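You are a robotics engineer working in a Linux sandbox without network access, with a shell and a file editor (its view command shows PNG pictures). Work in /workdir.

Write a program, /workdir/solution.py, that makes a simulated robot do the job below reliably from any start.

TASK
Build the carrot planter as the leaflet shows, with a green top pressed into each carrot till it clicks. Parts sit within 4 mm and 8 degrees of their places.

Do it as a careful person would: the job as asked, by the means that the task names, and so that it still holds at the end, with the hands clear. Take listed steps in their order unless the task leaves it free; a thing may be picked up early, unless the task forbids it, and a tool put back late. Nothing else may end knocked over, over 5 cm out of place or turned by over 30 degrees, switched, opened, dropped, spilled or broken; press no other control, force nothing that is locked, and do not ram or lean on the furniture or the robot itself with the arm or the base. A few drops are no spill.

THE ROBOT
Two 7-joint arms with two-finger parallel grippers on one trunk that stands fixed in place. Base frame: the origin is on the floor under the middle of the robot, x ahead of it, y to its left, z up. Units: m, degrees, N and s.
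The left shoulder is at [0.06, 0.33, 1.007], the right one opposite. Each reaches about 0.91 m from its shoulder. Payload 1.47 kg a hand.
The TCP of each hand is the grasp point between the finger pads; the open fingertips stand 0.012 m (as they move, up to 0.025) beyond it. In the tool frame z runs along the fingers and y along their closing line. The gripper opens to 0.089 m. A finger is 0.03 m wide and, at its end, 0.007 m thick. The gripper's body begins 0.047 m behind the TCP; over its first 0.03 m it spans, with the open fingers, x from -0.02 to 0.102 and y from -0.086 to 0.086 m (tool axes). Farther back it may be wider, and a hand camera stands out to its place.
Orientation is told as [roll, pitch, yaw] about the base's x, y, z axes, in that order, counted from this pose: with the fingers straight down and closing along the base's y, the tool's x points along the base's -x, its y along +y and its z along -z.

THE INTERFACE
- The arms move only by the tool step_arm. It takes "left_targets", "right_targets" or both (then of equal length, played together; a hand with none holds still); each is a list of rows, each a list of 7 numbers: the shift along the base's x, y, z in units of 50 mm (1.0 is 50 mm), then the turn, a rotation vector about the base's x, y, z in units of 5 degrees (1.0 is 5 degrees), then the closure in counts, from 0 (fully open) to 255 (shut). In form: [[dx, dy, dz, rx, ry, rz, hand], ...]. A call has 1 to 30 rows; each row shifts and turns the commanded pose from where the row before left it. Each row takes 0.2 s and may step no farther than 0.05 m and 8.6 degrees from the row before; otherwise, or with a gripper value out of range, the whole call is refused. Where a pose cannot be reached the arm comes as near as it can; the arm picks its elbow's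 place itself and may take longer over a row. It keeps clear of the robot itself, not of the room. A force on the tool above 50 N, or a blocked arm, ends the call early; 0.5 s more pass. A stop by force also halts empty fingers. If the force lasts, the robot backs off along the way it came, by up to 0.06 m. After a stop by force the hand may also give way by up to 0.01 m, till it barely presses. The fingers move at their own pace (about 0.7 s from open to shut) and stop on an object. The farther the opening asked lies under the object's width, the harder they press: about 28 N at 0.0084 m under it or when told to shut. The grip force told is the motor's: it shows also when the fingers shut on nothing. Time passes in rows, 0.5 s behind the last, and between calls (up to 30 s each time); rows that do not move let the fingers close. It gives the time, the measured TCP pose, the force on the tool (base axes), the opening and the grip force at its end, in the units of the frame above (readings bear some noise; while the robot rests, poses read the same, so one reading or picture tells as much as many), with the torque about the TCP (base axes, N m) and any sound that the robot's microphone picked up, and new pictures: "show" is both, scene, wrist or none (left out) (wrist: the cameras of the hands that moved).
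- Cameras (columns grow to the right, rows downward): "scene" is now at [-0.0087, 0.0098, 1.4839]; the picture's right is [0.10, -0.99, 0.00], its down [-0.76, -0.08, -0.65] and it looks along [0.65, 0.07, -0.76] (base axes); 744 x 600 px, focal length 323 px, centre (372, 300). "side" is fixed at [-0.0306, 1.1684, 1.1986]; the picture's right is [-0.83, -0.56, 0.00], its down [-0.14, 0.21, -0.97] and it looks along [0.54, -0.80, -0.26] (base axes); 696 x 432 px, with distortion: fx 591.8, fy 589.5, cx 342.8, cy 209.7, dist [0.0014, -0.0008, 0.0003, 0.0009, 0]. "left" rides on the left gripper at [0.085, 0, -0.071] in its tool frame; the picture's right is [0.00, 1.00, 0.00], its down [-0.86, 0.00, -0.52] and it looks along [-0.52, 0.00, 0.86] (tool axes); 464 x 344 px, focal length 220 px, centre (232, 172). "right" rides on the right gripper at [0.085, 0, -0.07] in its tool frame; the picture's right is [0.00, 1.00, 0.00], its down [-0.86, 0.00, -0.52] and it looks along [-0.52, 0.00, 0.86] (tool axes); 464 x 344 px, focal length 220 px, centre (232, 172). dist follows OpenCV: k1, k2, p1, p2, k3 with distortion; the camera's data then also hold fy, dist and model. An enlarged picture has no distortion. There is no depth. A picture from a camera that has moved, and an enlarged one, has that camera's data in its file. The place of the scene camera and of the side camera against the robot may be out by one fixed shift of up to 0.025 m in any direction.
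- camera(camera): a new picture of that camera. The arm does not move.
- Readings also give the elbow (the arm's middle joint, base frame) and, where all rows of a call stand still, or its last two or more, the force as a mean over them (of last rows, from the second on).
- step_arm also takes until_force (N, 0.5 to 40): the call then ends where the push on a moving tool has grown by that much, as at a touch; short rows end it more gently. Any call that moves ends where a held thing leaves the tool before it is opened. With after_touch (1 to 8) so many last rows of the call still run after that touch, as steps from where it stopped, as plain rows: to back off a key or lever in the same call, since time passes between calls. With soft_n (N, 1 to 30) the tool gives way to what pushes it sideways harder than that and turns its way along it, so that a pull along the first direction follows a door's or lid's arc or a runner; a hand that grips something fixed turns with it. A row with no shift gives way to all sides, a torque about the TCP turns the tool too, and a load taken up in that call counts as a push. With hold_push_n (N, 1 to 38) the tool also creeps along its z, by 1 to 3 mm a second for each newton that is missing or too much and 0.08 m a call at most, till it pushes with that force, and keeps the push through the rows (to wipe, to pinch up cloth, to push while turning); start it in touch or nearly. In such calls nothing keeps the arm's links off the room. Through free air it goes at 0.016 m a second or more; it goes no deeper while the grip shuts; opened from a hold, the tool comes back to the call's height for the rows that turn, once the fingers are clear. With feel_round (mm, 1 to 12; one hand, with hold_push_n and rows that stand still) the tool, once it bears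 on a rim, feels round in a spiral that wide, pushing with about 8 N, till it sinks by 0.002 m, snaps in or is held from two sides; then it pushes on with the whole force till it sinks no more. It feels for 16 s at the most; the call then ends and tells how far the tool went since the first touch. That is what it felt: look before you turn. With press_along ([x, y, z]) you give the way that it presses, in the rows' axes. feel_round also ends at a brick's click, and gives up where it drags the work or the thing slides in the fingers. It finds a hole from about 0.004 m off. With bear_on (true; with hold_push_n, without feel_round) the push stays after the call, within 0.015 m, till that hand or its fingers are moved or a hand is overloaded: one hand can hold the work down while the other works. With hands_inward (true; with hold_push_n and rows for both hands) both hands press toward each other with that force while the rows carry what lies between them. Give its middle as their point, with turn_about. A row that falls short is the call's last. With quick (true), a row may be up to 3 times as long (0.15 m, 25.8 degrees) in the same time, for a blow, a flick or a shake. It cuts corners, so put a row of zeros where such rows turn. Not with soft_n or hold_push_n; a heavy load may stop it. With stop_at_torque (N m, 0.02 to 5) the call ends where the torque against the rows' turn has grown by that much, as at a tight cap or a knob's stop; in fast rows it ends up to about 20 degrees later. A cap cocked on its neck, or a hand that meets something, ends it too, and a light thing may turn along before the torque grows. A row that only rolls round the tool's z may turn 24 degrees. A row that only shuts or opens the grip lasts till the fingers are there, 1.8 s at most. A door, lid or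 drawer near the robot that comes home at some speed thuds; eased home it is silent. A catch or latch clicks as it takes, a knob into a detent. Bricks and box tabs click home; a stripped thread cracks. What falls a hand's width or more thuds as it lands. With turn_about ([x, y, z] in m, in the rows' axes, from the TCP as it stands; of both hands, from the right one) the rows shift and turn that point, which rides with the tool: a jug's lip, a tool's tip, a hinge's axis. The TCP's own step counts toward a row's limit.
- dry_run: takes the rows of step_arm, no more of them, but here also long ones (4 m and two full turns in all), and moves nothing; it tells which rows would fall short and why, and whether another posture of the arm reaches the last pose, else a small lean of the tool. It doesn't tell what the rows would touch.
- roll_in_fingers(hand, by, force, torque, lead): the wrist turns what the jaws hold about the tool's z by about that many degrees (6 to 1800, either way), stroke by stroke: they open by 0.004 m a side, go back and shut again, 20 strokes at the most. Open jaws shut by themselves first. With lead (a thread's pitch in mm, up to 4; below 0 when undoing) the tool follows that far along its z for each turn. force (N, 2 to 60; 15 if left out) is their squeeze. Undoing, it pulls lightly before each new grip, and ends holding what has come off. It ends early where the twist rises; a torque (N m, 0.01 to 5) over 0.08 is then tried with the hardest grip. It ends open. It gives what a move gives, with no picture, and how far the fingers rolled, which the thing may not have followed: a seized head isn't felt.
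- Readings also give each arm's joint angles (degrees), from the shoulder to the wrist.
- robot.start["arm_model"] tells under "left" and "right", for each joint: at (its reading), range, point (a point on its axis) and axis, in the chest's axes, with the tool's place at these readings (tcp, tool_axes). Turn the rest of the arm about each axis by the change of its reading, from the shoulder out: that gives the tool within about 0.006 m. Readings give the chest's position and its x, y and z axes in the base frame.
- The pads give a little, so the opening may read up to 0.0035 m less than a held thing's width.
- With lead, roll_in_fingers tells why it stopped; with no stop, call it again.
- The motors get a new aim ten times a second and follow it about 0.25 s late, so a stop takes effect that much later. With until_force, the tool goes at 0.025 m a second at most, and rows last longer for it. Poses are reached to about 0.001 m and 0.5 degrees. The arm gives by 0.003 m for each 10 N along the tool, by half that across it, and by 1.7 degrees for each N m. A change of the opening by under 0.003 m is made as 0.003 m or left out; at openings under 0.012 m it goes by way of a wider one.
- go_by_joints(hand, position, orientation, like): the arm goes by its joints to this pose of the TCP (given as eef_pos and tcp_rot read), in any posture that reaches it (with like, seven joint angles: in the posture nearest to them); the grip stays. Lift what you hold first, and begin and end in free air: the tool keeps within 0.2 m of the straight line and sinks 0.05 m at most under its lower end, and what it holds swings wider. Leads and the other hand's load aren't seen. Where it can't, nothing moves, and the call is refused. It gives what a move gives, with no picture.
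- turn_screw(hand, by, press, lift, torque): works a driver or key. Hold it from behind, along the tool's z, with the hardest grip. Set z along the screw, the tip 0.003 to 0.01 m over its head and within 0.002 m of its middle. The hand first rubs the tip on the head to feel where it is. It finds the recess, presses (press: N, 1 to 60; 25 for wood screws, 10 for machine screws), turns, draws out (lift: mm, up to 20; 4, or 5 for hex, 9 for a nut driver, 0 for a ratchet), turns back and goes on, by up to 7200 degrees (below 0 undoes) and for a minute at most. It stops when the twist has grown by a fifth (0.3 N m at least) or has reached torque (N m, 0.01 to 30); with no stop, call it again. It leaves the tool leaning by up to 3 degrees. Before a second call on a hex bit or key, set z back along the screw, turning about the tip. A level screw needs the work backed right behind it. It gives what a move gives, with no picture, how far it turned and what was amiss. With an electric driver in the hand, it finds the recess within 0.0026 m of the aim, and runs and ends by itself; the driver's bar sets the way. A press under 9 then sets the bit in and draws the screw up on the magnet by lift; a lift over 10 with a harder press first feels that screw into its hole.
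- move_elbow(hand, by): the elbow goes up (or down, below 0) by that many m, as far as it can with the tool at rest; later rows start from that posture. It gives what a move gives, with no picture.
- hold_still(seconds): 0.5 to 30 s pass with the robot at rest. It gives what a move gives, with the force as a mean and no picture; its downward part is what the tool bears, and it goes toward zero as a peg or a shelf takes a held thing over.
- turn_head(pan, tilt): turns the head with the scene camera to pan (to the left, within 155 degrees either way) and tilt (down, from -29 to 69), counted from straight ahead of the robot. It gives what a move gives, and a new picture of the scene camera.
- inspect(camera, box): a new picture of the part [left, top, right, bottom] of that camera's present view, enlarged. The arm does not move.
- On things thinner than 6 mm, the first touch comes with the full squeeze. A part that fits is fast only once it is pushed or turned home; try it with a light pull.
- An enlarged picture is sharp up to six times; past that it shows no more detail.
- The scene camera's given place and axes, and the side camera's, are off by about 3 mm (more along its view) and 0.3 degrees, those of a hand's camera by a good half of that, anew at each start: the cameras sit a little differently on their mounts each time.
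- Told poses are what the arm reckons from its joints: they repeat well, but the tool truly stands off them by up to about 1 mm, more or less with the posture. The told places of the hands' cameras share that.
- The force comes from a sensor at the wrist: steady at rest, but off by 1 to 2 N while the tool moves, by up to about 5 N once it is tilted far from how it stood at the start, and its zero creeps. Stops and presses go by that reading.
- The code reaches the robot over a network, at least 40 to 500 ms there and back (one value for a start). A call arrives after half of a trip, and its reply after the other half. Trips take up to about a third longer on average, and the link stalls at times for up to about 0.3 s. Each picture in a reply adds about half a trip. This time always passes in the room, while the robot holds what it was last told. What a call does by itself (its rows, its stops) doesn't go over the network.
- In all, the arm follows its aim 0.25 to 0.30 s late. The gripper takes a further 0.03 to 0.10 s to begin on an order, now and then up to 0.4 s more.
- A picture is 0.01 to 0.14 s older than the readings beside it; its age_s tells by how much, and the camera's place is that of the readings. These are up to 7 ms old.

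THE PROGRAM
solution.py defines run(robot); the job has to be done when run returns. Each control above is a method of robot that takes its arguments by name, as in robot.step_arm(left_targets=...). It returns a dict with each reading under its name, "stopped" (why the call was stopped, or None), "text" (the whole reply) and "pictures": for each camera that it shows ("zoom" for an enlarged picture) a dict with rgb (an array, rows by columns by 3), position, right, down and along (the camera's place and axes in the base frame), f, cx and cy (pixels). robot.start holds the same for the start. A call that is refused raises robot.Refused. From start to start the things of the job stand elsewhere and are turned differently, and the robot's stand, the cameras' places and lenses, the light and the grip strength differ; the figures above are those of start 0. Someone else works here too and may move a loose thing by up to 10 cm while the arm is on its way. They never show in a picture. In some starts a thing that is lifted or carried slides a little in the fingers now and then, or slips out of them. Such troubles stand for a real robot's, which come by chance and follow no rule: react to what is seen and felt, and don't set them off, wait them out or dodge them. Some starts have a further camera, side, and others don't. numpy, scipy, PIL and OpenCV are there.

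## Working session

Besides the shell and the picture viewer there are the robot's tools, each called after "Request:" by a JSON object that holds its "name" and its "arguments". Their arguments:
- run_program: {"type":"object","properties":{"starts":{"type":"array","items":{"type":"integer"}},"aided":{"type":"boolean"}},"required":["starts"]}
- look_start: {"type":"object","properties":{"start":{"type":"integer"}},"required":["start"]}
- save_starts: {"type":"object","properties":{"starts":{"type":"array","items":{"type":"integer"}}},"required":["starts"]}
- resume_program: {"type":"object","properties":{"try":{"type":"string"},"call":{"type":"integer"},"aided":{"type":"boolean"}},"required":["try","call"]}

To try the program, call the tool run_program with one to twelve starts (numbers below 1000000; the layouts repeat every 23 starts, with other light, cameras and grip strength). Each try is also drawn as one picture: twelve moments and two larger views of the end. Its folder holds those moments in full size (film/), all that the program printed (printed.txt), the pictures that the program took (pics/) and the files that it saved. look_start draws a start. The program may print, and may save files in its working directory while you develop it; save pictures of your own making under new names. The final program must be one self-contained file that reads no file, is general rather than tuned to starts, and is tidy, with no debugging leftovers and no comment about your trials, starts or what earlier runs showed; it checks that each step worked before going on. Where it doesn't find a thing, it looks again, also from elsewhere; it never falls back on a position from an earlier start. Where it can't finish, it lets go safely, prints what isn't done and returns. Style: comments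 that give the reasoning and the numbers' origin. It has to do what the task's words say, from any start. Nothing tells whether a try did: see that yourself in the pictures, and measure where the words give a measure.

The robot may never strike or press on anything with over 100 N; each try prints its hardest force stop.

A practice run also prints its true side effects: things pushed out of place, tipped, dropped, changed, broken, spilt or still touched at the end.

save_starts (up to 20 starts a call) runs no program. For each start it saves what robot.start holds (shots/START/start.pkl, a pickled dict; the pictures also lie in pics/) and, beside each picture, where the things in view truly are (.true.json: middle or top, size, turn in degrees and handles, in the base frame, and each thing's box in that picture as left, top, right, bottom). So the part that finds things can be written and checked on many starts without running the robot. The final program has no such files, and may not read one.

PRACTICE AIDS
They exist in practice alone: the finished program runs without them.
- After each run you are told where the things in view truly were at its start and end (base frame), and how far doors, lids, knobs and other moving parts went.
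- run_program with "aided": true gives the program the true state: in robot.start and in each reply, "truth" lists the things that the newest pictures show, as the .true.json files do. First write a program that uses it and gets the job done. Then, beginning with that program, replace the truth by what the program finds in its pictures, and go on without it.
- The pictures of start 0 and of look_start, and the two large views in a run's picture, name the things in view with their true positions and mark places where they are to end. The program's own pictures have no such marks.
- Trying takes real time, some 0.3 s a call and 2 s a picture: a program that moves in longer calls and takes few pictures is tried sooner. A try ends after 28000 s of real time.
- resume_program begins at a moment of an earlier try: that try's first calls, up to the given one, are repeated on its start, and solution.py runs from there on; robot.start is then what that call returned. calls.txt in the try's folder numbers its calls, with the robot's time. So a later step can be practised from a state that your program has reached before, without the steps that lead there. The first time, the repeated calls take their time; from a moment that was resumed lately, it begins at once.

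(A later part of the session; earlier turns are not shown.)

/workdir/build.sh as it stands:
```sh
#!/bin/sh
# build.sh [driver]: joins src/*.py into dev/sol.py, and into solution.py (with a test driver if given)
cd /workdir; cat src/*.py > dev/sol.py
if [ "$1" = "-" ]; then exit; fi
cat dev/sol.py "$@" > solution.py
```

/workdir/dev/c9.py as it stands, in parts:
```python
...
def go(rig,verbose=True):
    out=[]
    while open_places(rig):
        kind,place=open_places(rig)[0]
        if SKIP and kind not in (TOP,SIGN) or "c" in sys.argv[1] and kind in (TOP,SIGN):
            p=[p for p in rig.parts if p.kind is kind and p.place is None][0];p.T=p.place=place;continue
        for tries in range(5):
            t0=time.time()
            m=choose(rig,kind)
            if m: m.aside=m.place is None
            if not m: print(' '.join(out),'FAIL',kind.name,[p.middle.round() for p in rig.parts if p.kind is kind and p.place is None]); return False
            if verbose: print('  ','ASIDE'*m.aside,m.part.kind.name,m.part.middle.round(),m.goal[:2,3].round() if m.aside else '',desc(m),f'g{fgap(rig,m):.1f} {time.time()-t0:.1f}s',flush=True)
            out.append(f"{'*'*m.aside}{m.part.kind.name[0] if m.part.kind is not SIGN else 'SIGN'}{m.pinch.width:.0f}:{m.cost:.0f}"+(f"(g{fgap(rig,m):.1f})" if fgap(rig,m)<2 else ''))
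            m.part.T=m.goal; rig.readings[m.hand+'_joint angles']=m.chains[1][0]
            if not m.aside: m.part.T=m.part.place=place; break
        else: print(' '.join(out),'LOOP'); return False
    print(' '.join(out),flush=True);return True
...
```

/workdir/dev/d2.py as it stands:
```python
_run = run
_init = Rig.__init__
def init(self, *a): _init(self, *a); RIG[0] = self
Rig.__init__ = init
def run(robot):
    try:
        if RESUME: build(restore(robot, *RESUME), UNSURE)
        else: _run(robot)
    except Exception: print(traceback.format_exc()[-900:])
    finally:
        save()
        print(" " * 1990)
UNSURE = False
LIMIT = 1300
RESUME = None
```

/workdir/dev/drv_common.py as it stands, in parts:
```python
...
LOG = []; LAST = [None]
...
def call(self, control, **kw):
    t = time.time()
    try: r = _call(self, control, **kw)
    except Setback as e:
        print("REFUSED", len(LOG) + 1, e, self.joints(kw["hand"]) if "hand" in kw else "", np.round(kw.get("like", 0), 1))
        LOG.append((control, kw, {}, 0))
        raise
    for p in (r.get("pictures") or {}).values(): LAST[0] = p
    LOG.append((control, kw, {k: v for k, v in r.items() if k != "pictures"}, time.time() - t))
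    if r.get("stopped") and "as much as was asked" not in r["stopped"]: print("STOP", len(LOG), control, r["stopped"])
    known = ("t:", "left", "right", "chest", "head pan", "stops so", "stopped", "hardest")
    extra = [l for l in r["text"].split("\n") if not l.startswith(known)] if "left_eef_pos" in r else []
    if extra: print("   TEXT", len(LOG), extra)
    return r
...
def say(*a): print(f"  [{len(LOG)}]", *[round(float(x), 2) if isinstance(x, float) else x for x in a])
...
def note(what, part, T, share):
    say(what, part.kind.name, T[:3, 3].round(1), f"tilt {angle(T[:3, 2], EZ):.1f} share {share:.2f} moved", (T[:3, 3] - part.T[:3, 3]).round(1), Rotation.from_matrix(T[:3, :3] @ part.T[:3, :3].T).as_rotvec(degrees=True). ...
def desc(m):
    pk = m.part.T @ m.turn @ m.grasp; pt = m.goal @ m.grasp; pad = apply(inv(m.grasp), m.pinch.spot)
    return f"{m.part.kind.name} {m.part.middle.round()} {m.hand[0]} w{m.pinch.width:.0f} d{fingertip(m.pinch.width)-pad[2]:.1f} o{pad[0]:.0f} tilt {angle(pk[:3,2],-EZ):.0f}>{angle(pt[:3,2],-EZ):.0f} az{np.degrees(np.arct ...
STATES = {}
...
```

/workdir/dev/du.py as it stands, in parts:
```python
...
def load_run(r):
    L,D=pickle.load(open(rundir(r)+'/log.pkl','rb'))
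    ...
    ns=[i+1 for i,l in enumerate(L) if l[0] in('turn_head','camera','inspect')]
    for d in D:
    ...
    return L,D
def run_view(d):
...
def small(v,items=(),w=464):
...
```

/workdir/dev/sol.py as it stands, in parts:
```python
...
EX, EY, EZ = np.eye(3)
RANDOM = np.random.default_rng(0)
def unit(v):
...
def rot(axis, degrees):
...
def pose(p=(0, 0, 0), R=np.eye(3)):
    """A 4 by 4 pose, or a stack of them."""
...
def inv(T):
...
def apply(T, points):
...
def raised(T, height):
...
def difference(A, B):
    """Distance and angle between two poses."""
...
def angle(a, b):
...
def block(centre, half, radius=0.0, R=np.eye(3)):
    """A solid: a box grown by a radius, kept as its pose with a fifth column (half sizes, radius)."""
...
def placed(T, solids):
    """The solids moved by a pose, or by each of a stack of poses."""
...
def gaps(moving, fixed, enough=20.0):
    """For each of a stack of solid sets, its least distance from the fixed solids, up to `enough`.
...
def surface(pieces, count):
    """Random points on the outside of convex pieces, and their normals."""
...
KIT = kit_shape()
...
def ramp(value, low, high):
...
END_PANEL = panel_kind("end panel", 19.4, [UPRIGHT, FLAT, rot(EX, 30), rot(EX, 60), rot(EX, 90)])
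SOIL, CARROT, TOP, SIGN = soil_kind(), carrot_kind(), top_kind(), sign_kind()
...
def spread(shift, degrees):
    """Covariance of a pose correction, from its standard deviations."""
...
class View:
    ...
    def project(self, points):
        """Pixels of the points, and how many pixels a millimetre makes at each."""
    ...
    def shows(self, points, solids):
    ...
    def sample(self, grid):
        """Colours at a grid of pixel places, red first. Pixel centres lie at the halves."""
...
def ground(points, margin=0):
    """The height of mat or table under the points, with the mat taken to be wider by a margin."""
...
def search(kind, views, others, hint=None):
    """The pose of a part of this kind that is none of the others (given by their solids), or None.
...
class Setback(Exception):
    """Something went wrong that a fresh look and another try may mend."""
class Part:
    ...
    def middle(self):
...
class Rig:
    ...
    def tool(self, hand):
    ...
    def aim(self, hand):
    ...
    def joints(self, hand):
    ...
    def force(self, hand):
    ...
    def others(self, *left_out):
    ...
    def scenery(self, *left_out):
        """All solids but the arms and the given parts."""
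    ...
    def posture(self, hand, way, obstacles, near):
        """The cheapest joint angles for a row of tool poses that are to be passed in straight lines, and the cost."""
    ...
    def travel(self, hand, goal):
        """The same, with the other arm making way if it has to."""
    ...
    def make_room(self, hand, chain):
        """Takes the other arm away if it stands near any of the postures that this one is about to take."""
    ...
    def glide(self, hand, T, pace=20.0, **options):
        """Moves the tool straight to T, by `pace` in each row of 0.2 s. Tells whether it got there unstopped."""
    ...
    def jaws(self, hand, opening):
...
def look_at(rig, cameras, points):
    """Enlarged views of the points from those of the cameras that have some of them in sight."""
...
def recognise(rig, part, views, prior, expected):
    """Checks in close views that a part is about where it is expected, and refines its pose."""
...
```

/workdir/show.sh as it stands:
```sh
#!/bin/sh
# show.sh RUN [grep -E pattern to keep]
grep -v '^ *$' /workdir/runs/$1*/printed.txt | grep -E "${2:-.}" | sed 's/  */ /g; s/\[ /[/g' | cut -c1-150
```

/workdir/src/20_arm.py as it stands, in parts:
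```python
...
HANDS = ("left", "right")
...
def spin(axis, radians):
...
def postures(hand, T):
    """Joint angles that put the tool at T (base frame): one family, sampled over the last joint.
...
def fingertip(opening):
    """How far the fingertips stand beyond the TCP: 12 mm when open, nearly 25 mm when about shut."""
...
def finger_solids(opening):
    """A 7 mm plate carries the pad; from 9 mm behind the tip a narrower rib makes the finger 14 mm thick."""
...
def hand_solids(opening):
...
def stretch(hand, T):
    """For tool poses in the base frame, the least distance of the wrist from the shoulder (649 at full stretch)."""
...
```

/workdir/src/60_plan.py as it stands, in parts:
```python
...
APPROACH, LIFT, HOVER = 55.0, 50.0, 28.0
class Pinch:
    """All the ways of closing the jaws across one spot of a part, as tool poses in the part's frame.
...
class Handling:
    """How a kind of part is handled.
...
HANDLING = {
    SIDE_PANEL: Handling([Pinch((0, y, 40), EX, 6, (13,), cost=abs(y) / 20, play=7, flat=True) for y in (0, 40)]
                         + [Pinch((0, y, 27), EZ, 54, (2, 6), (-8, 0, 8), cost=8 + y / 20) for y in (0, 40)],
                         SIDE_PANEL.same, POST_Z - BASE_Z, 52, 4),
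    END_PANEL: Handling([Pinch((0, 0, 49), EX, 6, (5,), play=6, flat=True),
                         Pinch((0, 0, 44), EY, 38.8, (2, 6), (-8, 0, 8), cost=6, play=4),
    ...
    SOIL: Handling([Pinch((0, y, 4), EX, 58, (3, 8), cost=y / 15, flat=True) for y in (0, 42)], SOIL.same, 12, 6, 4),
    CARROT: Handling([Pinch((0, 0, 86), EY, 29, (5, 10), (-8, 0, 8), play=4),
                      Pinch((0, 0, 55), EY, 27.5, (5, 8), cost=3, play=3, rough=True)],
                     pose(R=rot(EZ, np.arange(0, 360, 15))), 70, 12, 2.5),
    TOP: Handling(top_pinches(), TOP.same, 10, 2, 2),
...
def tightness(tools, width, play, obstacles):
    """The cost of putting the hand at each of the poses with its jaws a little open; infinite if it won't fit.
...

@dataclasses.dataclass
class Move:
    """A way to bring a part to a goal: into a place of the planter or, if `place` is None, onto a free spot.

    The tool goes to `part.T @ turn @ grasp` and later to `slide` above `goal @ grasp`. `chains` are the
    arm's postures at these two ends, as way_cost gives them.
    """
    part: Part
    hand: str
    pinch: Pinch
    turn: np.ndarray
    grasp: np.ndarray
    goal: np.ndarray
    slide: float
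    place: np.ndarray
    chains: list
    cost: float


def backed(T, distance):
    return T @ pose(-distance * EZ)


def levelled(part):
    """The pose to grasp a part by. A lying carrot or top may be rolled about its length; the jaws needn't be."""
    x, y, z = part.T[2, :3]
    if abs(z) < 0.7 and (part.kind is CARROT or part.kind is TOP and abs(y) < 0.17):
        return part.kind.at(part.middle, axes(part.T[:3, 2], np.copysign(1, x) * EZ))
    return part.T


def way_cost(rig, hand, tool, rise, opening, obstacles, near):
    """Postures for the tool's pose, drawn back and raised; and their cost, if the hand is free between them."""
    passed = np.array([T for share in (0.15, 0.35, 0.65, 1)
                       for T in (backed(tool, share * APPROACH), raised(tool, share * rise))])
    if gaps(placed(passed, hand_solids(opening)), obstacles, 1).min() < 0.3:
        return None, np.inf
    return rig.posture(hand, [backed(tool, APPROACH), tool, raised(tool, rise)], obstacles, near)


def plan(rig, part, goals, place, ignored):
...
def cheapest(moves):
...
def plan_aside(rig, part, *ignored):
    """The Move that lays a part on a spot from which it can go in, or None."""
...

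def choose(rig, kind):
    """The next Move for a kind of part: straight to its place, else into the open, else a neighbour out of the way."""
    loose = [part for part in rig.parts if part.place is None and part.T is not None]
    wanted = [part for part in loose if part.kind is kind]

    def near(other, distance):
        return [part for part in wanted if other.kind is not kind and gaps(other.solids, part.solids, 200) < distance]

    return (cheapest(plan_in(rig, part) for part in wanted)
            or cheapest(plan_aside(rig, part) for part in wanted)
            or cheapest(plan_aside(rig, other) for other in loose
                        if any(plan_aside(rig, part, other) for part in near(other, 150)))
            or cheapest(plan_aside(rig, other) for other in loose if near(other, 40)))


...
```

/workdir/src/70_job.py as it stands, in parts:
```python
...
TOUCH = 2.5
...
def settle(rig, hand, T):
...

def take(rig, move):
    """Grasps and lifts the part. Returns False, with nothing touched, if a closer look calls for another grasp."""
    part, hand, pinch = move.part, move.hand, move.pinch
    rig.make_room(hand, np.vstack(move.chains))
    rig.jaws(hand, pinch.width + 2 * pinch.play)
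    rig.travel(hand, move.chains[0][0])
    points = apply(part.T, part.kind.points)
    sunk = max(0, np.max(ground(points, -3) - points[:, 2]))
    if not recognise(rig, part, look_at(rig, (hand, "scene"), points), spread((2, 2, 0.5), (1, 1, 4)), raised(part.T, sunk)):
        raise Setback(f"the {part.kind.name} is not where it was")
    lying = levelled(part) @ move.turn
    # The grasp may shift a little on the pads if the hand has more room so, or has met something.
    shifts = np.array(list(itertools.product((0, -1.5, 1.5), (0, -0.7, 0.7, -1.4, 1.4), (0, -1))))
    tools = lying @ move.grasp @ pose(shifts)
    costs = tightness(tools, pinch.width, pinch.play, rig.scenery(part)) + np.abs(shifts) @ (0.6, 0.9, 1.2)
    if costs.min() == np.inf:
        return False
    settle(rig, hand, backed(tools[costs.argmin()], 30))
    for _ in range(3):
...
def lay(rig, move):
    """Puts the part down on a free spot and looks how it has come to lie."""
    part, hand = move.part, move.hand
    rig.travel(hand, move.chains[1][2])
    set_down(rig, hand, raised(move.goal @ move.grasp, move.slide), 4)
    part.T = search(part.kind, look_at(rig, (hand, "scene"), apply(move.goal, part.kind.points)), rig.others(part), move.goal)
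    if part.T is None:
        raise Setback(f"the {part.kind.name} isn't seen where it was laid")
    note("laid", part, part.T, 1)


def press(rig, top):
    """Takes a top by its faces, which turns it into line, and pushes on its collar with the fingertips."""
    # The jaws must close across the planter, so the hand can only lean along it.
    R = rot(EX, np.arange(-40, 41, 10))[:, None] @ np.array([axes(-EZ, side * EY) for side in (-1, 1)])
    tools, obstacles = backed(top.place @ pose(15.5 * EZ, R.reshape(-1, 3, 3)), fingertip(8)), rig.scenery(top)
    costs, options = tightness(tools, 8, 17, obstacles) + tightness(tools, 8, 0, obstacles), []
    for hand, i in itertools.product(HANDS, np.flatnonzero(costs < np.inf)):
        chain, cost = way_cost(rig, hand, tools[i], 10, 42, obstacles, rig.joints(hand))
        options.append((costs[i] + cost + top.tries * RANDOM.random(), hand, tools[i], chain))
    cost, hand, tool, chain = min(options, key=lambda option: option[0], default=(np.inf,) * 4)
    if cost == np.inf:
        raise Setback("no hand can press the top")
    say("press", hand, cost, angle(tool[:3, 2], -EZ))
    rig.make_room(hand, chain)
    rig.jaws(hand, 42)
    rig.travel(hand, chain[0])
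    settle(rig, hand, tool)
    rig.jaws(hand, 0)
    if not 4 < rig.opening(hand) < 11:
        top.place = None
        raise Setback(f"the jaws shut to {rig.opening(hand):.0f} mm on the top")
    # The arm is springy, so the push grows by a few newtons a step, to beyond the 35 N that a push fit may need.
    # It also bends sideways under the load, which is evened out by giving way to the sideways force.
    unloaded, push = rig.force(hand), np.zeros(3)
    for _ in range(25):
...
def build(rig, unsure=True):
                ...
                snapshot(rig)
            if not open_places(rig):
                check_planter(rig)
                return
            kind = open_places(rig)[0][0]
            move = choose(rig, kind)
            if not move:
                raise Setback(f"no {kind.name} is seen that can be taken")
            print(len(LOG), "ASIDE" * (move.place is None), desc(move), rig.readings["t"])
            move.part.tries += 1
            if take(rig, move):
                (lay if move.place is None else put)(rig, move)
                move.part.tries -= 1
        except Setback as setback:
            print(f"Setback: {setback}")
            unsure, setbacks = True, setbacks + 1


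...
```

View /tmp/m.png

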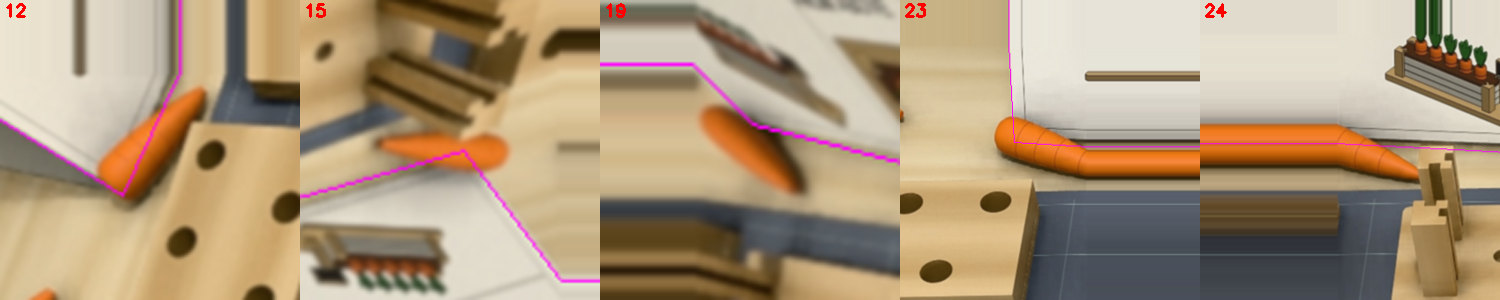

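```bash
cd /workdir && python - <<'E'
p='src/60_plan.py';s=open(p).read()
s=s.replace('''    CARROT: Handling([Pinch((0, 0, 86), EY, 29, (5, 10), (-8, 0, 8), play=4),
                      Pinch((0, 0, 55), EY, 27.5, (5, 8), cost=3, play=3, rough=True)],
''','''    CARROT: Handling([Pinch((0, 0, 86), EY, 29, (5, 10), (-8, 0, 8), play=4)]
                     + [Pinch((0, 0, z), EY, width, (3, 6), (-10, 0, 10), 3 + abs(z - 55) / 20, 3.5, True)
                        for z, width in ((15, 17.5), (50, 26), (88, 29))],
''')
a=s.index('def choose(')
s=s[:a]+'''@dataclasses.dataclass
class Shove:
    """A push on a part with the shut fingertips, by `stroke` from the tool pose `start`."""
    part: Part
    hand: str
    start: np.ndarray
    stroke: np.ndarray
    chain: np.ndarray
    cost: float


def pushed(part, spots, strokes):
    """Where a part comes to lie if these spots of it are moved: it swings round as if trailing behind them."""
    centre, T = apply(part.T, part.kind.skin[0].mean(0)), part.T
    arms = (spots - centre) * (1, 1, 0)
    for _ in range(6):
        R = spin(2, np.cross(arms, strokes / 6)[:, 2] / (np.sum(arms ** 2, 1) + (0.5 * part.kind.radius) ** 2))
        T = pose(spots + strokes / 6, R) @ pose(-spots) @ T
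        spots, arms = spots + strokes / 6, np.einsum("nij,nj->ni", R, arms)
    return T


def plan_shove(rig, part):
    """Of many random pushes, the one after which a part is the easiest to take; None if the hand fits nowhere."""
    count, obstacles, fingers = 8000, rig.scenery(part), finger_solids(0)
    points, normals = surface(part.kind.pieces, count)
    spots, normals = apply(part.T, points), normals @ part.T[:3, :3].T
    level = np.abs(normals[:, 2]) < 0.35
    chosen = RANDOM.choice(np.flatnonzero(level), count)
    # Within 25 degrees of head-on, the fingers don't slide off.
    spots, ways = spots[chosen], unit(RANDOM.uniform(-0.3, 0.3, (count, 3)) * (1, 1, 0) - normals[chosen] * (1, 1, 0))
    strokes, leans = ways * RANDOM.uniform(15, 70, (count, 1)), RANDOM.uniform(0, 360, count)
    R = rot(EZ, leans) @ rot(EY, 180 - 65 * RANDOM.random(count) ** 2) @ rot(EZ, RANDOM.uniform(0, 360, count))
    starts = pose(spots, R) @ pose(-fingertip(0) * EZ)
    starts[:, 2, 3] += ground(spots, 10) - spots[:, 2] + np.abs(R[:, 2, :2]) @ (15.5, 7) + RANDOM.uniform(1.5, 4, count)
    for _ in range(20):
        close = gaps(placed(starts, fingers), part.solids, 3) < 3
        starts[close, :3, 3] -= 2 * ways[close]
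    costs = tightness(starts, 0, 0, np.concatenate([obstacles, part.solids])) + np.linalg.norm(strokes, axis=1) / 20
    costs[gaps(placed(pose(8 * ways - spots) @ starts, fingers), block((0, 0, 0), (0, 0, 0))[None], 1) > 0] = np.inf
    for share in (1, 0.6, 0.3):
        left = costs < np.inf
        spots, ways, strokes, starts, costs = (a[left] for a in (spots, ways, strokes, starts, costs))
        if not len(costs):
            return None
        costs += tightness(pose(share * strokes + 4 * ways) @ starts, 0, 0, obstacles) / 3
        costs[gaps(placed(pushed(part, spots, share * strokes), part.kind.solids), obstacles[2:], 1) < -2.5] = np.inf
    best = None
    for hand in HANDS:
        def reach(tools):
            length = stretch(hand, inv(rig.calibration.base) @ tools)
            return np.where(length > 640, np.inf, 4 * ramp(length, 570, 640))

        total = costs + np.maximum(reach(starts), reach(pose(strokes) @ starts))
        order = np.argsort(total)[:min(150, np.sum(total < np.inf))]
        ends, ease = pushed(part, spots[order], strokes[order]) @ inv(part.T) @ levelled(part), 25.0
        for pinch in HANDLING[part.kind].pinches:
            tools = ends[:, None] @ pinch.grasps[::2, pinch.costs[0].argmin()]
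            ease = np.minimum(ease, (tightness(tools, pinch.width, pinch.play + 3, obstacles) + reach(tools)).min(1) + pinch.costs.min())
        total[order] += ease
        for i in order[np.argsort(total[order])][:10]:
            end = pose(strokes[i] + 4 * ways[i]) @ starts[i]
            way = [backed(starts[i], APPROACH), starts[i], end, backed(end, APPROACH)]
            chain, cost = rig.posture(hand, way, obstacles, rig.joints(hand))
            if cost < np.inf and gaps(placed(np.array(way), hand_solids(0)), rig.scenery(part)).min() > 0:
                best = cheapest([best, Shove(part, hand, starts[i], (end - starts[i])[:3, 3], chain, total[i] + cost)])
                if best.chain is chain: best.goal = pushed(part, spots[i:i + 1], strokes[i:i + 1])[0]
    return best


'''+s[a:]
s=s.replace('''            or cheapest(plan_aside(rig, other) for other in loose if near(other, 40)))''','''            or cheapest(plan_shove(rig, part) for part in wanted)
            or cheapest(plan_aside(rig, other) for other in loose if near(other, 40)))''')
open(p,'w').write(s)
p='dev/c9.py';s=open(p).read()
s=s.replace("            if m: m.aside=m.place is None\n",'''            if isinstance(m,Shove):
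                out.append(f"[shove {m.part.middle.round()} by {m.stroke.round()} t{angle(m.start[:3,2],-EZ):.0f} turn {difference(m.goal,m.part.T)[1]:.0f} c{m.cost:.0f} {time.time()-t0:.0f}s]");SH.append((rig.room,[(p.kind.name,p.T) for p in rig.parts],m));m.part.T=m.goal;continue
            if m: m.aside=m.place is None
''').replace("def go(","SH=[]\ndef go(").replace("range(5)","range(7)")
s+="    pickle.dump([(r,p,m.part.kind.name,m.start,m.stroke,m.goal) for r,p,m in SH],open(f'/tmp/sh{sys.argv[2]}.pkl','wb'))\n"
open(p,'w').write(s)
E
./build.sh -; cd dev
(time python c9.py c 0 1 4 > /tmp/a.txt 2>&1) 2>&1 | grep real & python c9.py c 5 9 12 > /tmp/b.txt 2>&1; wait; cat /tmp/a.txt /tmp/b.txt
```

```text
real	1m38.775s
L 0 [687. 116.] s6:3 s6:2 e6:14 e6:14 s58:4 c29:11 c29:11 *c26:7 c29:11 *c29:9 c29:10 *c18:17(g1.8) c29:12
L 1 [685.  -2.] s6:5 s6:4 e6:18 e6:13 s58:6 c29:10 c29:9 c29:13 *c26:13 c29:12 *c29:15 c29:10
L 4 [695.  57.] s6:4 s6:2 e6:16 e6:13 s58:4 c29:11 c29:11 *c29:7 c29:11 *c18:9 c29:10 *c18:14 c29:10
L 5 [655.  62.] s6:3 s6:2 e6:14 e6:14 s58:3 c29:9 c29:11 c29:13 *c29:8 c29:12 *c29:15(g1.7) c29:9
L 9 [ 700. -102.] s6:4 s6:5 e6:15 e6:17 s58:6 c29:9 c29:12 c29:11 [shove [-63. 277.  13.] by [  3. -43.   0.] t3 turn 2 c12 12s] *c26:9 c29:10 *c18:9 c29:13
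L 12 [ 593. -104.] s6:2 s6:2 e6:13 e6:16 s58:3 c29:10 c29:11 c29:14 c29:17 *c18:9 c29:12
```

```bash
cd /workdir && python - <<'E'
p='src/70_job.py';s=open(p).read()
a=s.index('def take(');b=s.index('    lying = levelled(part) @ move.turn')
s=s[:a]+'''def go_to(rig, hand, chain, opening):
    """Takes a hand, with its jaws set, to the first of some postures."""
    rig.make_room(hand, chain)
    rig.jaws(hand, opening)
    rig.travel(hand, chain[0])


def look_again(rig, hand, part):
    """A last close look before a part is touched, since someone may have moved it."""
    points = apply(part.T, part.kind.points)
    expected = raised(part.T, max(0, np.max(ground(points, -3) - points[:, 2])))
    if not recognise(rig, part, look_at(rig, (hand, "scene"), points), spread((2, 2, 0.5), (1, 1, 4)), expected):
        raise Setback(f"the {part.kind.name} is not where it was")


def look_after(rig, hand, part, expected):
    """Finds how a part has come to lie that the hand has just left."""
    views = look_at(rig, (hand, "scene"), apply(expected, part.kind.points))
    part.T = search(part.kind, views, rig.others(part), expected)
    if part.T is None:
        raise Setback(f"the {part.kind.name} isn't seen where it was left")
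    note("laid", part, part.T, 1); say("   off", np.round(difference(part.T, expected), 1))


def shove(rig, move):
    """Nudges a part out of a corner with the shut fingertips. A part this light slides with well under 5 N."""
    part, hand, planned, tip = move.part, move.hand, move.part.T, apply(move.start, fingertip(0) * EZ)
    go_to(rig, hand, move.chain, 0)
    look_again(rig, hand, part)
    start = pose((apply(part.T @ inv(planned), tip) - tip) * (1, 1, 0)) @ move.start
    settle(rig, hand, backed(start, 35))
    rig.glide(hand, start, 1.6, until_force=TOUCH)
    say("short by", (inv(start) @ rig.tool(hand))[:3, 3].round(1), rig.force(hand).round(1))
    if difference(rig.tool(hand), start)[0] < 3:
        say("stroke", rig.glide(hand, pose(move.stroke) @ start, 2.5, until_force=5), rig.force(hand).round(1))
    settle(rig, hand, backed(pose(-5 * unit(move.stroke)) @ rig.aim(hand), APPROACH))
    look_after(rig, hand, part, move.goal)


def take(rig, move):
    """Grasps and lifts the part. Returns False, with nothing touched, if a closer look calls for another grasp."""
    part, hand, pinch = move.part, move.hand, move.pinch
    go_to(rig, hand, np.vstack(move.chains), pinch.width + 2 * pinch.play)
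    look_again(rig, hand, part)
'''+s[b:]
a=s.index('    part.T = search(part.kind, look_at(rig, (hand, "scene"), apply(move.goal');b=s.index('def press(')
s=s[:a]+'    look_after(rig, hand, part, move.goal)\n\n\n'+s[b:]
s=s.replace('''    rig.make_room(hand, chain)
    rig.jaws(hand, 42)
    rig.travel(hand, chain[0])
''','''    go_to(rig, hand, chain, 42)
''')
s=s.replace('''            print(len(LOG), "ASIDE" * (move.place is None), desc(move), rig.readings["t"])
            move.part.tries += 1
            if take(rig, move):''','''            print(len(LOG), desc(move), rig.readings["t"])
            move.part.tries += 1
            if isinstance(move, Shove):
                shove(rig, move)
            elif take(rig, move):''')
open(p,'w').write(s)
p='src/60_plan.py';s=open(p).read()
s=s.replace('''    stroke: np.ndarray
    chain''','''    stroke: np.ndarray
    goal: np.ndarray
    chain''')
s=s.replace('''                best = cheapest([best, Shove(part, hand, starts[i], (end - starts[i])[:3, 3], chain, total[i] + cost)])
                if best.chain is chain: best.goal = pushed(part, spots[i:i + 1], strokes[i:i + 1])[0]
''','''                goal = pushed(part, spots[i:i + 1], strokes[i:i + 1])[0]
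                best = cheapest([best, Shove(part, hand, starts[i], (end - starts[i])[:3, 3], goal, chain, total[i] + cost)])
''')
open(p,'w').write(s)
p='dev/drv_common.py';s=open(p).read()
s=s.replace('''def desc(m):
''','''def desc(m):
    if isinstance(m, Shove): return f"SHOVE {m.part.kind.name} {m.part.middle.round()} by {m.stroke.round()} t{angle(m.start[:3,2],-EZ):.0f} turn {difference(m.goal,m.part.T)[1]:.0f} c{m.cost:.0f}"
''').replace('''    return f"{m.part.kind.name} {m.part.middle.round()} {m.hand[0]}''','''    return "ASIDE " * (m.place is None) + f"{m.part.kind.name} {m.part.middle.round()} {m.hand[0]}''')
s=s.replace('''        print("REFUSED", len(LOG) + 1, e, self.joints(kw["hand"]) if "hand" in kw else "", np.round(kw.get("like", 0), 1))''','''        if "no way" not in str(e): print("REFUSED", len(LOG) + 1, e)''')
open(p,'w').write(s)
p='dev/d2.py';s=open(p).read()
s=s.replace('print(" " * 1990)','print("." + " " * 1990 + ".")')
open(p,'w').write(s)
E
./build.sh dev/drv_common.py dev/d2.py
```

```text
(no output)
```

Request:
{"name": "run_program", "arguments": {"starts": [9,5], "aided": true}}

```text
start 9: the program ran to its end; ended at 1766 s after 1303 calls; force stops 0; side effects: none; picture: runs/022_start9/film.png
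truly, at the start (base frame, m): long side panel middle [0.608, -0.093, 0.775], turned -96.0 degrees; short end panel middle [0.596, 0.159, 0.775], turned -96.0 degrees; long side panel middle [0.563, -0.088, 0.775], turned -96.0 degrees; short end panel middle [0.604, 0.239, 0.775], turned -96.0 degrees; soil board middle [0.499, -0.082, 0.764], turned -96.0 degrees; wooden carrot middle [0.56, 0.286, 0.76], turned -157.0 degrees; wooden carrot middle [0.631, 0.222, 0.76], turned 12.0 degrees; wooden carrot middle [0.482, 0.148, 0.76], turned 104.0 degrees; wooden carrot middle [0.666, 0.179, 0.76], turned -12.0 degrees; wooden carrot middle [0.654, 0.386, 0.752], turned 120.0 degrees; garden sign middle [0.715, -0.396, 0.811], turned -96.0 degrees; carrot top middle [0.63, -0.342, 0.78], turned -96.0 degrees; carrot top middle [0.671, -0.407, 0.754], turned -165.0 degrees; carrot top middle [0.618, -0.461, 0.78], turned -96.0 degrees; carrot top middle [0.765, -0.351, 0.751], turned 143.0 degrees; carrot top middle [0.67, -0.454, 0.754], turned -54.0 degrees
truly, at the end (base frame, m): long side panel middle [0.726, -0.084, 0.791], turned -95.0 degrees; short end panel middle [0.712, 0.041, 0.791], turned -5.0 degrees; long side panel middle [0.673, -0.08, 0.791], turned -95.0 degrees; short end panel middle [0.545, 0.438, 0.743], turned 104.0 degrees; soil board middle [0.498, -0.082, 0.764], turned -96.0 degrees; wooden carrot middle [0.559, 0.286, 0.76], turned -157.0 degrees; wooden carrot middle [0.629, 0.222, 0.76], turned 13.0 degrees; wooden carrot middle [0.48, 0.147, 0.76], turned 105.0 degrees; wooden carrot middle [0.663, 0.179, 0.76], turned -14.0 degrees; wooden carrot middle [0.654, 0.386, 0.752], turned 120.0 degrees; garden sign middle [0.715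, -0.396, 0.811], turned -96.0 degrees; carrot top middle [0.63, -0.342, 0.78], turned -96.0 degrees; carrot top middle [0.671, -0.407, 0.754], turned -165.0 degrees; carrot top middle [0.618, -0.461, 0.78], turned -96.0 degrees; carrot top middle [0.765, -0.351, 0.751], turned 143.0 degrees; carrot top middle [0.67, -0.454, 0.754], turned -53.0 degrees
eback (most recent call last):
  File "solution.py", line 2068, in run
    else: _run(robot)
          ~~~~^^^^^^^
  File "solution.py", line 1978, in run
    build(rig)
    ~~~~~^^^^^
  File "solution.py", line 1949, in build
    snapshot(rig)
    ~~~~~~~~^^^^^
  File "solution.py", line 2045, in snapshot
    if len(LOG) > LIMIT and not rig.held: raise RuntimeError("limit")
                                          ^^^^^^^^^^^^^^^^^^^^^^^^^^^
RuntimeError: limit

calls 1303 real in calls 1455 cpu 291
.                                                                                                                                                                                                                                                                                                                                                                                                                                                                                                                                                                                                                                                                                                                                                                                                                                                                                                                                                                                                                                                                                                                                                                                                                                                                                                                                                                                                                                                                                                                                                                                                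                                                                                                                                                                                                                                                                                                                                                                                                                                                                      .

start 5: the program ran to its end; ended at 1151 s after 529 calls; force stops 0; side effects: none; picture: runs/022_start5/film.png
truly, at the start (base frame, m): long side panel middle [0.563, 0.07, 0.775], turned -95.0 degrees; short end panel middle [0.551, 0.322, 0.775], turned -95.0 degrees; long side panel middle [0.517, 0.074, 0.775], turned -95.0 degrees; short end panel middle [0.556, 0.415, 0.78], turned -95.0 degrees; soil board middle [0.454, 0.079, 0.764], turned -95.0 degrees; wooden carrot middle [0.519, 0.354, 0.766], turned -71.0 degrees; wooden carrot middle [0.643, 0.488, 0.757], turned 167.0 degrees; wooden carrot middle [0.614, 0.348, 0.76], turned -18.0 degrees; wooden carrot middle [0.829, 0.357, 0.752], turned 130.0 degrees; wooden carrot middle [0.458, 0.347, 0.76], turned -72.0 degrees; garden sign middle [0.674, -0.231, 0.811], turned -95.0 degrees; carrot top middle [0.62, -0.316, 0.754], turned 120.0 degrees; carrot top middle [0.717, -0.205, 0.752], turned -100.0 degrees; carrot top middle [0.629, -0.181, 0.754], turned -18.0 degrees; carrot top middle [0.628, -0.236, 0.754], turned -25.0 degrees; carrot top middle [0.718, -0.296, 0.751], turned 33.0 degrees
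truly, at the end (base frame, m): long side panel middle [0.683, 0.078, 0.791], turned -95.0 degrees; short end panel middle [0.645, -0.041, 0.791], turned -5.0 degrees; long side panel middle [0.631, 0.084, 0.791], turned -95.0 degrees; short end panel middle [0.667, 0.203, 0.791], turned 175.0 degrees; soil board middle [0.454, 0.079, 0.764], turned -95.0 degrees; wooden carrot middle [0.519, 0.354, 0.766], turned -72.0 degrees; wooden carrot middle [0.643, 0.488, 0.757], turned 167.0 degrees; wooden carrot middle [0.614, 0.348, 0.76], turned -18.0 degrees; wooden carrot middle [0.829, 0.357, 0.752], turned 130.0 degrees; wooden carrot middle [0.458, 0.347, 0.76], turned -72.0 degrees; garden sign middle [0.674, -0.231, 0.811], turned -95.0 degrees; carrot top middle [0.62, -0.316, 0.754], turned 120.0 degrees; carrot top middle [0.717, -0.205, 0.752], turned -100.0 degrees; carrot top middle [0.629, -0.181, 0.754], turned -18.0 degrees; carrot top middle [0.628, -0.236, 0.754], turned -25.0 degrees; carrot top middle [0.718, -0.296, 0.751], turned 33.0 degrees
n that can be taken
Setback: no end panel is seen that can be taken
Setback: no end panel is seen that can be taken
Setback: no end panel is seen that can be taken
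Setback: no end panel is seen that can be taken
Not done: a end panel to put in, a soil board to put in, a carrot to put in, a carrot to put in, a carrot to put in, a carrot to put in, a carrot to put in, a top to put in, a top to put in, a top to put in, a top to put in, a top to put in, a sign to put in
calls 529 real in calls 711 cpu 420
.                                                                                                                                                                                                                                                                                                                                                                                                                                                                                                                                                                                                                                                                                                                                                                                                                                                                                                                                                                                                                                                                                                                                                                                                                                                                                                                                                                                                                                                                                                                                                                                                                                                                                                                                                                                                                                                                                                                                                                                                                                                                      .
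```

```bash
cd /workdir; ./show.sh 022_start9 | head -90 | cut -c1-140
```

```text
29 side panel [-91. -0. 27.] r w6 d13.0 o-0 tilt 10>10 az90 slide 0 cost 4.6 36.1
 [33] seen 2v 38/45 side panel [-91. 0. 0.7] tilt 1.6 share 1.00 moved [-0.6 0.1 0.5] [0.2 0. 0.2] err [0.16 -0.35 -0.34] 0
 [36] short by [-0. 0.3 -0.1] [0. -0. -0.1] [0. 0. 0.]
 [37] gripped 5.9 6 [-0.1 -0. 0.1]
 [38] lifted 5.9
 [42] observer True
 [45] in hand 3v 1 side panel [26. 20.2 109.4] tilt 0.4 share 0.83 moved [-0.6 0.1 -0.6] [-0.1 -0.1 -0.1] err [0.11 -0.31 -0.65] 0
 [49] in hand 3v 1 side panel [26. 20.3 84.7] tilt 0.2 share 0.82 moved [-0.2 -0. -0.7] [0.1 -0. 0. ] err [0.41 -0.2 -0.32] 0
 [50] ENTER True [0. 0.] -4.89 -0.1
 [52] down -0.7 0.0 [-1.3 -0.5 3. ]
 [57] seen 3v 35/94 side panel [26.9 20. 16.5] tilt 1.1 share 0.86 moved [0.9 0. 0.5] [0.1 -1.1 0.1] err [-0.24 -0.54 -0.53] 0
57 side panel [-137. -0. 28.] r w6 d13.0 o-0 tilt 10>10 az90 slide 0 cost 3.2 110.6
 [63] seen 2v 35/43 side panel [-136. -0.1 1. ] tilt 3.0 share 0.96 moved [-0.6 0.1 0.5] [-0.2 0.1 -0.2] err [-0.25 -0.73 -0.06] 0
 [66] short by [0.2 0.5 0.8] [-0.2 0.1 -0. ] [0. 0. 0.]
 [67] gripped 5.9 6 [-1. 0.1 -0.2]
 [68] lifted 5.9
 [72] observer True
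 [75] in hand 3v 1 side panel [-25.9 19.9 109.7] tilt 0.7 share 0.90 moved [-0.6 0.2 -0.8] [0.1 -0.3 -0. ] err [0.38 -0.4 -0.31] 0
 [79] in hand 3v 1 side panel [-25.5 20.4 85.3] tilt 0.3 share 0.89 moved [0.1 -0.2 -0.2] [0. -0.1 0. ] err [-0.05 0.04 -0.71] 1
 [81] ENTER False [0. 0.] -1.07 0.8
 [86] in hand 3v 1 side panel [-25.6 20.4 85.2] tilt 0.1 share 0.87 moved [0.4 0.2 0.3] [0.1 -0. 0. ] err [0.03 -0.8 -0.86] 1
 [88] ENTER True [0. 0.] -4.64 -0.2
 [90] down 0.27 0.0 [0.1 0.2 0.1]
 [95] seen 3v 80/107 side panel [-25.8 20. 16.4] tilt 0.9 share 0.86 moved [0.2 0. 0.4] [0.1 -0.9 0.1] err [-0.63 -0.21 -0.61] 0
95 end panel [-130. 250. 28.] l w6 d5.0 o-0 tilt 19>20 az-0 slide 29 cost 16.4 164.0
 [100] seen 2v 45/45 end panel [-128.6 250.6 0.1] tilt 1.6 share 0.96 moved [0.3 0.3 -0.5] [-0.1 -0.1 0. ] err [0.21 0.55 -0.89] 0
 [103] short by [0.4 -0.4 0.2] [0.1 0.2 0.2] [0. 0. 0.]
 [104] gripped 5.9 6 [-0. 0.1 0.1]
 [105] lifted 5.9
 [108] observer True
 [111] in hand 3v 1 end panel [0.7 142.5 110.6] tilt 0.8 share 0.77 moved [1. 0. 0.4] [-0.1 -0.7 -0. ] err [-0.71 -0.04 -0.42] 1
 [115] in hand 3v 1 end panel [0.1 142.7 84.9] tilt 0.4 share 0.75 moved [-0.2 -0.2 -0.1] [-0.1 0. -0. ] err [-0.03 -0.61 -1.1 ] 1
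 [116] ENTER True [0. 0.] -4.69 0.1
 [118] down 28.01 28.57 [-0.2 0.2 -0.2]
 [122] seen 2v -31/45 end panel [-0. 143.4 16.1] tilt 0.1 share 0.71 moved [-0. 0.4 0.1] [-0.1 0. 0.1] err [-0.98 -0.08 -0.88] 0
Setback: the end panel isn't seen in its place
146 end panel [-130. 330. 28.] l w6 d5.0 o-0 tilt 20>20 az-0 slide 29 cost 16.3 241.9
 [150] seen 2v 42/45 end panel [-130.1 329.9 1. ] tilt 1.0 share 0.92 moved [-0.7 -0.3 0.4] [0. 0.3 -0.1] err [-0.78 -0.35 0.22] 0
 [153] short by [-0. -0.3 -0.1] [-0.1 -0. 0.2] [0. 0. 0.]
 [154] gripped 5.9 6 [0.1 0. 0.5]
 [155] lifted 5.9
 [158] observer True
 [161] in hand 3v 1 end panel [-0.1 143.8 108.2] tilt 0.1 share 0.83 moved [0.4 0.7 -2. ] [0.1 -0.2 -0. ] err [-0.01 0.4 -1.62] 1
 [165] in hand 3v 1 end panel [-0.1 143.1 84.7] tilt 0.2 share 0.79 moved [-0.2 0.1 0.6] [0.1 -0.1 -0. ] err [-0.08 -0.4 -1.18] 1
 [166] ENTER True [0. 0.] -3.21 -0.2
 [167] down 53.59 28.57 [0.1 0.3 0.6]
 [168] down 53.61 28.57 [0.1 0.2 1.1]
 [173] in hand 3v 1 end panel [0.4 143.1 85.2] tilt 0.3 share 0.86 moved [-0.1 -0.1 1. ] [0. 0.4 0. ] err [-0.43 -0.48 -0.67] 1
 [175] ENTER True [0. 0.] -4.7 0.0
 [176] down 54.41 28.57 [0.1 -0.1 0.6]
 [177] down 54.42 28.57 [-0.1 0.3 1. ]
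 [182] in hand 3v 1 end panel [1.6 143.3 84.6] tilt 0.4 share 0.85 moved [0.1 0.1 -0.4] [0. 0.3 0. ] err [-0.09 -0.39 -0.28] 0
 [184] ENTER False [1.2 0. ] -1.42 0.2
 [189] in hand 3v 1 end panel [-1. 142.9 84. ] tilt 0.2 share 0.79 moved [-0.3 -0.2 0.2] [-0. 0. -0.] err [-0. -0.37 0.16] 0
 [190] ENTER True [-1.2 0. ] -3.77 -0.4
 [191] down 54.33 28.57 [0.1 0. 0.7]
 [192] down 54.24 28.57 [-0.1 -0.1 0.9]
 [197] in hand 3v 1 end panel [1.1 143.9 85. ] tilt 0.3 share 0.74 moved [-0.3 -0.2 0.4] [0. 0.4 -0. ] err [0.43 -0.59 0.11] 0
 [199] ENTER True [0.6 1. ] -4.26 -0.3
 [200] down 54.44 28.57 [-0. 0. 0.7]
 [201] down 54.35 28.57 [0.1 0.2 0.9]
 [206] in hand 3v 1 end panel [-0.1 142.8 84.7] tilt 0.7 share 0.84 moved [-0.4 0.4 0. ] [0.1 0.7 -0. ] err [0.08 0.16 -0.22] 1
 [208] ENTER False [-0.6 -1. ] -3.39 -0.4
 [213] in hand 3v 1 end panel [0. 144.5 85.5] tilt 0.4 share 0.91 moved [0.1 0.1 -0.1] [0.1 -0. -0. ] err [0.22 -0.04 -0.39] 1
 [215] ENTER True [-0.6 1. ] -4.17 0.1
 [216] down 54.34 28.57 [0.5 0.1 0.5]
 [217] down 54.33 28.57 [0.3 0.1 0.8]
 [222] in hand 3v 1 end panel [0.7 141.5 84.6] tilt 0.5 share 0.89 moved [0.1 0.5 -0.1] [-0. 0.1 -0. ] err [-0.17 0.11 -0.24] 0
 [224] ENTER False [0.6 -1. ] -1.67 -0.0
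 [229] in hand 3v 1 end panel [0.5 143.8 85.9] tilt 0.5 share 0.89 moved [0.1 -0.5 0.2] [-0. -0.1 -0. ] err [-0.12 -0.56 -0.93] 0
 [231] ENTER False [0. 2.2] 0.43 0.8
 [236] in hand 3v 1 end panel [1.9 143.2 85. ] tilt 0.4 share 0.85 moved [-0.3 -0.1 -0.1] [-0. 0. -0.] err [0.14 -0.33 -0.86] 0
 [238] ENTER False [1.9 1.1] -0.78 0.2
 [243] in hand 3v 1 end panel [2.6 141. 85.5] tilt 0.2 share 0.83 moved [0.2 0. -0.2] [-0. -0. -0.] err [0.53 -0.47 -0.37] 0
 [245] ENTER False [1.9 -1.1] -0.74 0.2
 [250] in hand 3v 1 end panel [0.4 139.8 85.8] tilt 0.3 share 0.83 moved [-0.1 -0. 0.1] [-0. 0. -0.] err [0.24 -0.49 -1.07] 0
 [252] ENTER False [0. -2.2] 0.08 0.4
 [257] in hand 3v 1 end panel [-1.8 141.4 85.4] tilt 0.4 share 0.81 moved [0.2 -0.3 0.3] [-0.1 0. 0. ] err [0.2 0.34 -0.49] 0
 [259] ENTER False [-1.9 -1.1] -1.71 0.9
 [264] in hand 3v 1 end panel [-1.6 144.4 85.2] tilt 0.3 share 0.84 moved [-0.2 0.2 -0.2] [0. 0. -0.] err [-0.32 0.06 -0.71] 0
 [266] ENTER False [-1.9 1.1] -0.83 0.9
Setback: the end panel doesn't go in
299 end panel [-133. 331. 35.] l w6 d5.0 o-0 tilt 20>20 az-0 slide 29 cost 19.9 441.0
 [303] seen 2v 24/47 end panel [-130.9 330.2 8.3] tilt 5.3 share 0.86 moved [-0.3 -0.1 0.5] [0.1 -0.2 0. ] err [-1.54 -0.42 7.46] 6
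 [306] short by [0.3 -0.6 -0. ] [0.5 -0. -0.2] [0. 0. 0.]
 [307] gripped 5.9 6 [0.6 -0.1 -0.4]
 [308] lifted 5.9
 [311] observer True
 [314] in hand 3v 1 end panel [0.3 142.2 101.8] tilt 0.8 share 0.79 moved [0.4 -0.9 -8.5] [-0.2 -0.7 -0. ] err [-0.06 0.11 -1. ] 2
 [314] adapted 20.0
```

```bash
cd /workdir && ./show.sh 022_start5 | head -60 | cut -c1-140 | grep -v "lifted\|observer\|short by"
```

```text
31 side panel [-92. -0. 27.] l w6 d13.0 o0 tilt 1>0 az-90 slide 0 cost 3.7 43.3
 [35] seen 2v 30/43 side panel [-90.9 -0. 0.6] tilt 1.5 share 0.98 moved [0. 0. 0.2] [-0.1 -0.1 -0.1] err [0.12 0.25 -0.27] 0
 [39] gripped 6.0 6 [-0.2 0.2 0.7]
 [47] in hand 3v 1 side panel [24.5 19.4 110. ] tilt 0.1 share 0.82 moved [-1.2 -0.6 -0.4] [0.1 -0.1 -0.1] err [-0.47 0.06 -0.87] 0
 [51] in hand 3v 1 side panel [25.7 20.1 85.3] tilt 0.1 share 0.89 moved [-0.2 0.4 -0.3] [-0.1 -0. -0.1] err [-0.27 0.75 -0.53] 0
 [53] ENTER True [0. 0.] -4.18 0.1
 [55] down 0.13 0.0 [-0. 0.2 0.7]
 [60] seen 3v 16/80 side panel [27.1 20. 16.4] tilt 1.1 share 0.92 moved [1.1 -0. 0.4] [-0.1 -1.1 -0. ] err [-0.45 1.58 -0.43] 0
60 side panel [-138. -0. 28.] l w6 d13.0 o0 tilt 1>0 az-90 slide 0 cost 2.1 122.7
 [66] seen 2v 33/41 side panel [-137.5 -0. 0.4] tilt 1.0 share 0.97 moved [-0.1 0. -0.2] [-0.1 0.2 -0.1] err [0.04 0.4 -0.45] 0
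 [70] gripped 6.0 6 [1.2 0.5 -0.2]
 [78] in hand 3v 1 side panel [-27. 19.4 109.2] tilt 0.4 share 0.90 moved [-0.9 -0.2 -0.1] [0.1 -0.4 -0. ] err [0.01 0.74 -0.65] 0
 [82] in hand 3v 1 side panel [-25.9 20.3 84.9] tilt 0.1 share 0.88 moved [0.1 -0.1 0.3] [-0. -0.1 -0.1] err [-0.59 0.54 -0.94] 1
 [83] ENTER True [0. 0.] -4.58 0.2
 [85] down 0.82 0.0 [-0.3 -0.1 0.6]
 [90] seen 3v 37/72 side panel [-25.8 20. 16.3] tilt 0.7 share 0.95 moved [0.2 0. 0.3] [0.1 -0.7 -0.2] err [-0.84 0.24 -0.61] 0
90 end panel [-126. 250. 28.] l w6 d5.0 o0 tilt 13>10 az-0 slide 29 cost 14.7 173.1
 [95] seen 2v 49/49 end panel [-130.8 250.2 0.5] tilt 9.7 share 0.95 moved [-0.5 -0. -0.5] [-0.3 1. 0.2] err [-0.06 0.4 -0.61] 10
 [99] gripped 6.0 6 [0.4 -0.4 0.4]
 [108] in hand 3v 1 end panel [-1.8 -103.3 108.9] tilt 0.1 share 0.79 moved [-1. 0.3 -0.5] [0.1 -0.2 -0. ] err [0.38 0.41 -1.04] 1
 [112] in hand 3v 1 end panel [-0.6 -103.3 85.1] tilt 0.2 share 0.79 moved [-0.1 -0.1 0.6] [0.1 0.1 -0.1] err [-0.31 0.2 -0.76] 1
 [114] ENTER True [0. 0.] -5.04 -0.1
 [116] down 28.25 28.57 [-0.2 0.2 0.3]
 [120] seen 2v 2/11 end panel [0. -101.9 16.2] tilt 0.8 share 0.94 moved [0. 1.1 0.2] [0.8 -0. 0. ] err [0.2 1.17 -0.76] 0
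120 end panel [-130. 343. 33.] l w6 d5.0 o0 tilt 37>0 az-0 slide 26 cost 13.9 227.5
 [125] seen 2v 48/49 end panel [-130. 326.6 11. ] tilt 37.2 share 0.98 moved [-0. -0.1 -0.3] [-0.4 0.4 -0.5] err [-0.45 0.21 -0.21] 38
 [129] gripped 6.0 6 [0. -0.2 0.1]
 [136] in hand 3v 1 end panel [-0.2 142.7 109.5] tilt 0.6 share 0.93 moved [-0.2 -0.9 0.1] [-0. 0.3 -0. ] err [0.14 1.06 -0.32] 1
 [140] in hand 3v 1 end panel [0. 143.7 84.7] tilt 0.2 share 0.91 moved [-0.3 0.1 0.5] [-0. -0.1 -0. ] err [0.14 1.11 -0.07] 0
 [142] ENTER True [0. 0.] -3.84 0.2
 [144] down 25.75 25.71 [0.2 0.1 0.3]
 [148] seen 2v -29/47 end panel [-0.1 142.5 16.2] tilt 0.2 share 0.78 moved [-0.1 -0.5 0.2] [-0. 0.2 -0. ] err [0.05 1.01 -0.59] 0
Setback: the end panel isn't seen in its place
Setback: no end panel is seen that can be taken
Setback: no end panel is seen that can be taken
Setback: no end panel is seen that can be taken
Setback: no end panel is seen that can be taken
Setback: no end panel is seen that can be taken
Setback: no end panel is seen that can be taken
Setback: no end panel is seen that can be taken
Setback: no end panel is seen that can be taken
Setback: no end panel is seen that can be taken
Setback: no end panel is seen that can be taken
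Setback: no end panel is seen that can be taken
Setback: no end panel is seen that can be taken
Setback: no end panel is seen that can be taken
Setback: no end panel is seen that can be taken
Setback: no end panel is seen that can be taken
```

```bash
cd /workdir/dev; python - <<'E'
from du import *
ims=[]
for r,ns in (('022_start9',(121,122)),('022_start5',(119,120,147,148))):
    L,D=load_run(r)
    for d in D:
        if d['n'] in ns:
            v=run_view(d);ims.append(small(v,w=380))
            T=[T for n,T in d['parts'] if n=='end panel' and abs(T[0,3])<5]
            T=min(T,key=lambda T:np.linalg.norm(v.project(T[:3,3])[0]-v.size/2))
            P=apply(T,END_PANEL.skin[0]);N=END_PANEL.skin[1]@T[:3,:3].T
            m=v.shows(P,KIT.solids)&(np.sum(N*(v.eye-P),1)>0)
            c=v.sample(v.project(P[m])[0][None])[:,0].T;up=unit(N[m])[:,2]>0.5
            print(d['n'],d['camera'],np.median(c[up],0),np.median(c[~up],0))
cv2.imwrite('/tmp/m.png',np.vstack([np.hstack(ims[:3]),np.hstack(ims[3:])])[...,::-1])
E
```

```text
121 left [157.8  155.3  144.04] [125.42 122.07 111.36]
122 right [111.14 107.23  96.84] [47.32 36.88 18.48]
119 left [132.77 128.61 118.69] [128.73 122.24 106.06]
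120 right [119.47 113.05  99.43] [68.   55.17 32.95]
147 left [167.4  163.34 151.18] [142.09 138.04 126.41]
148 right [116.93 113.61 102.97] [55.11 45.66 29.38]
```

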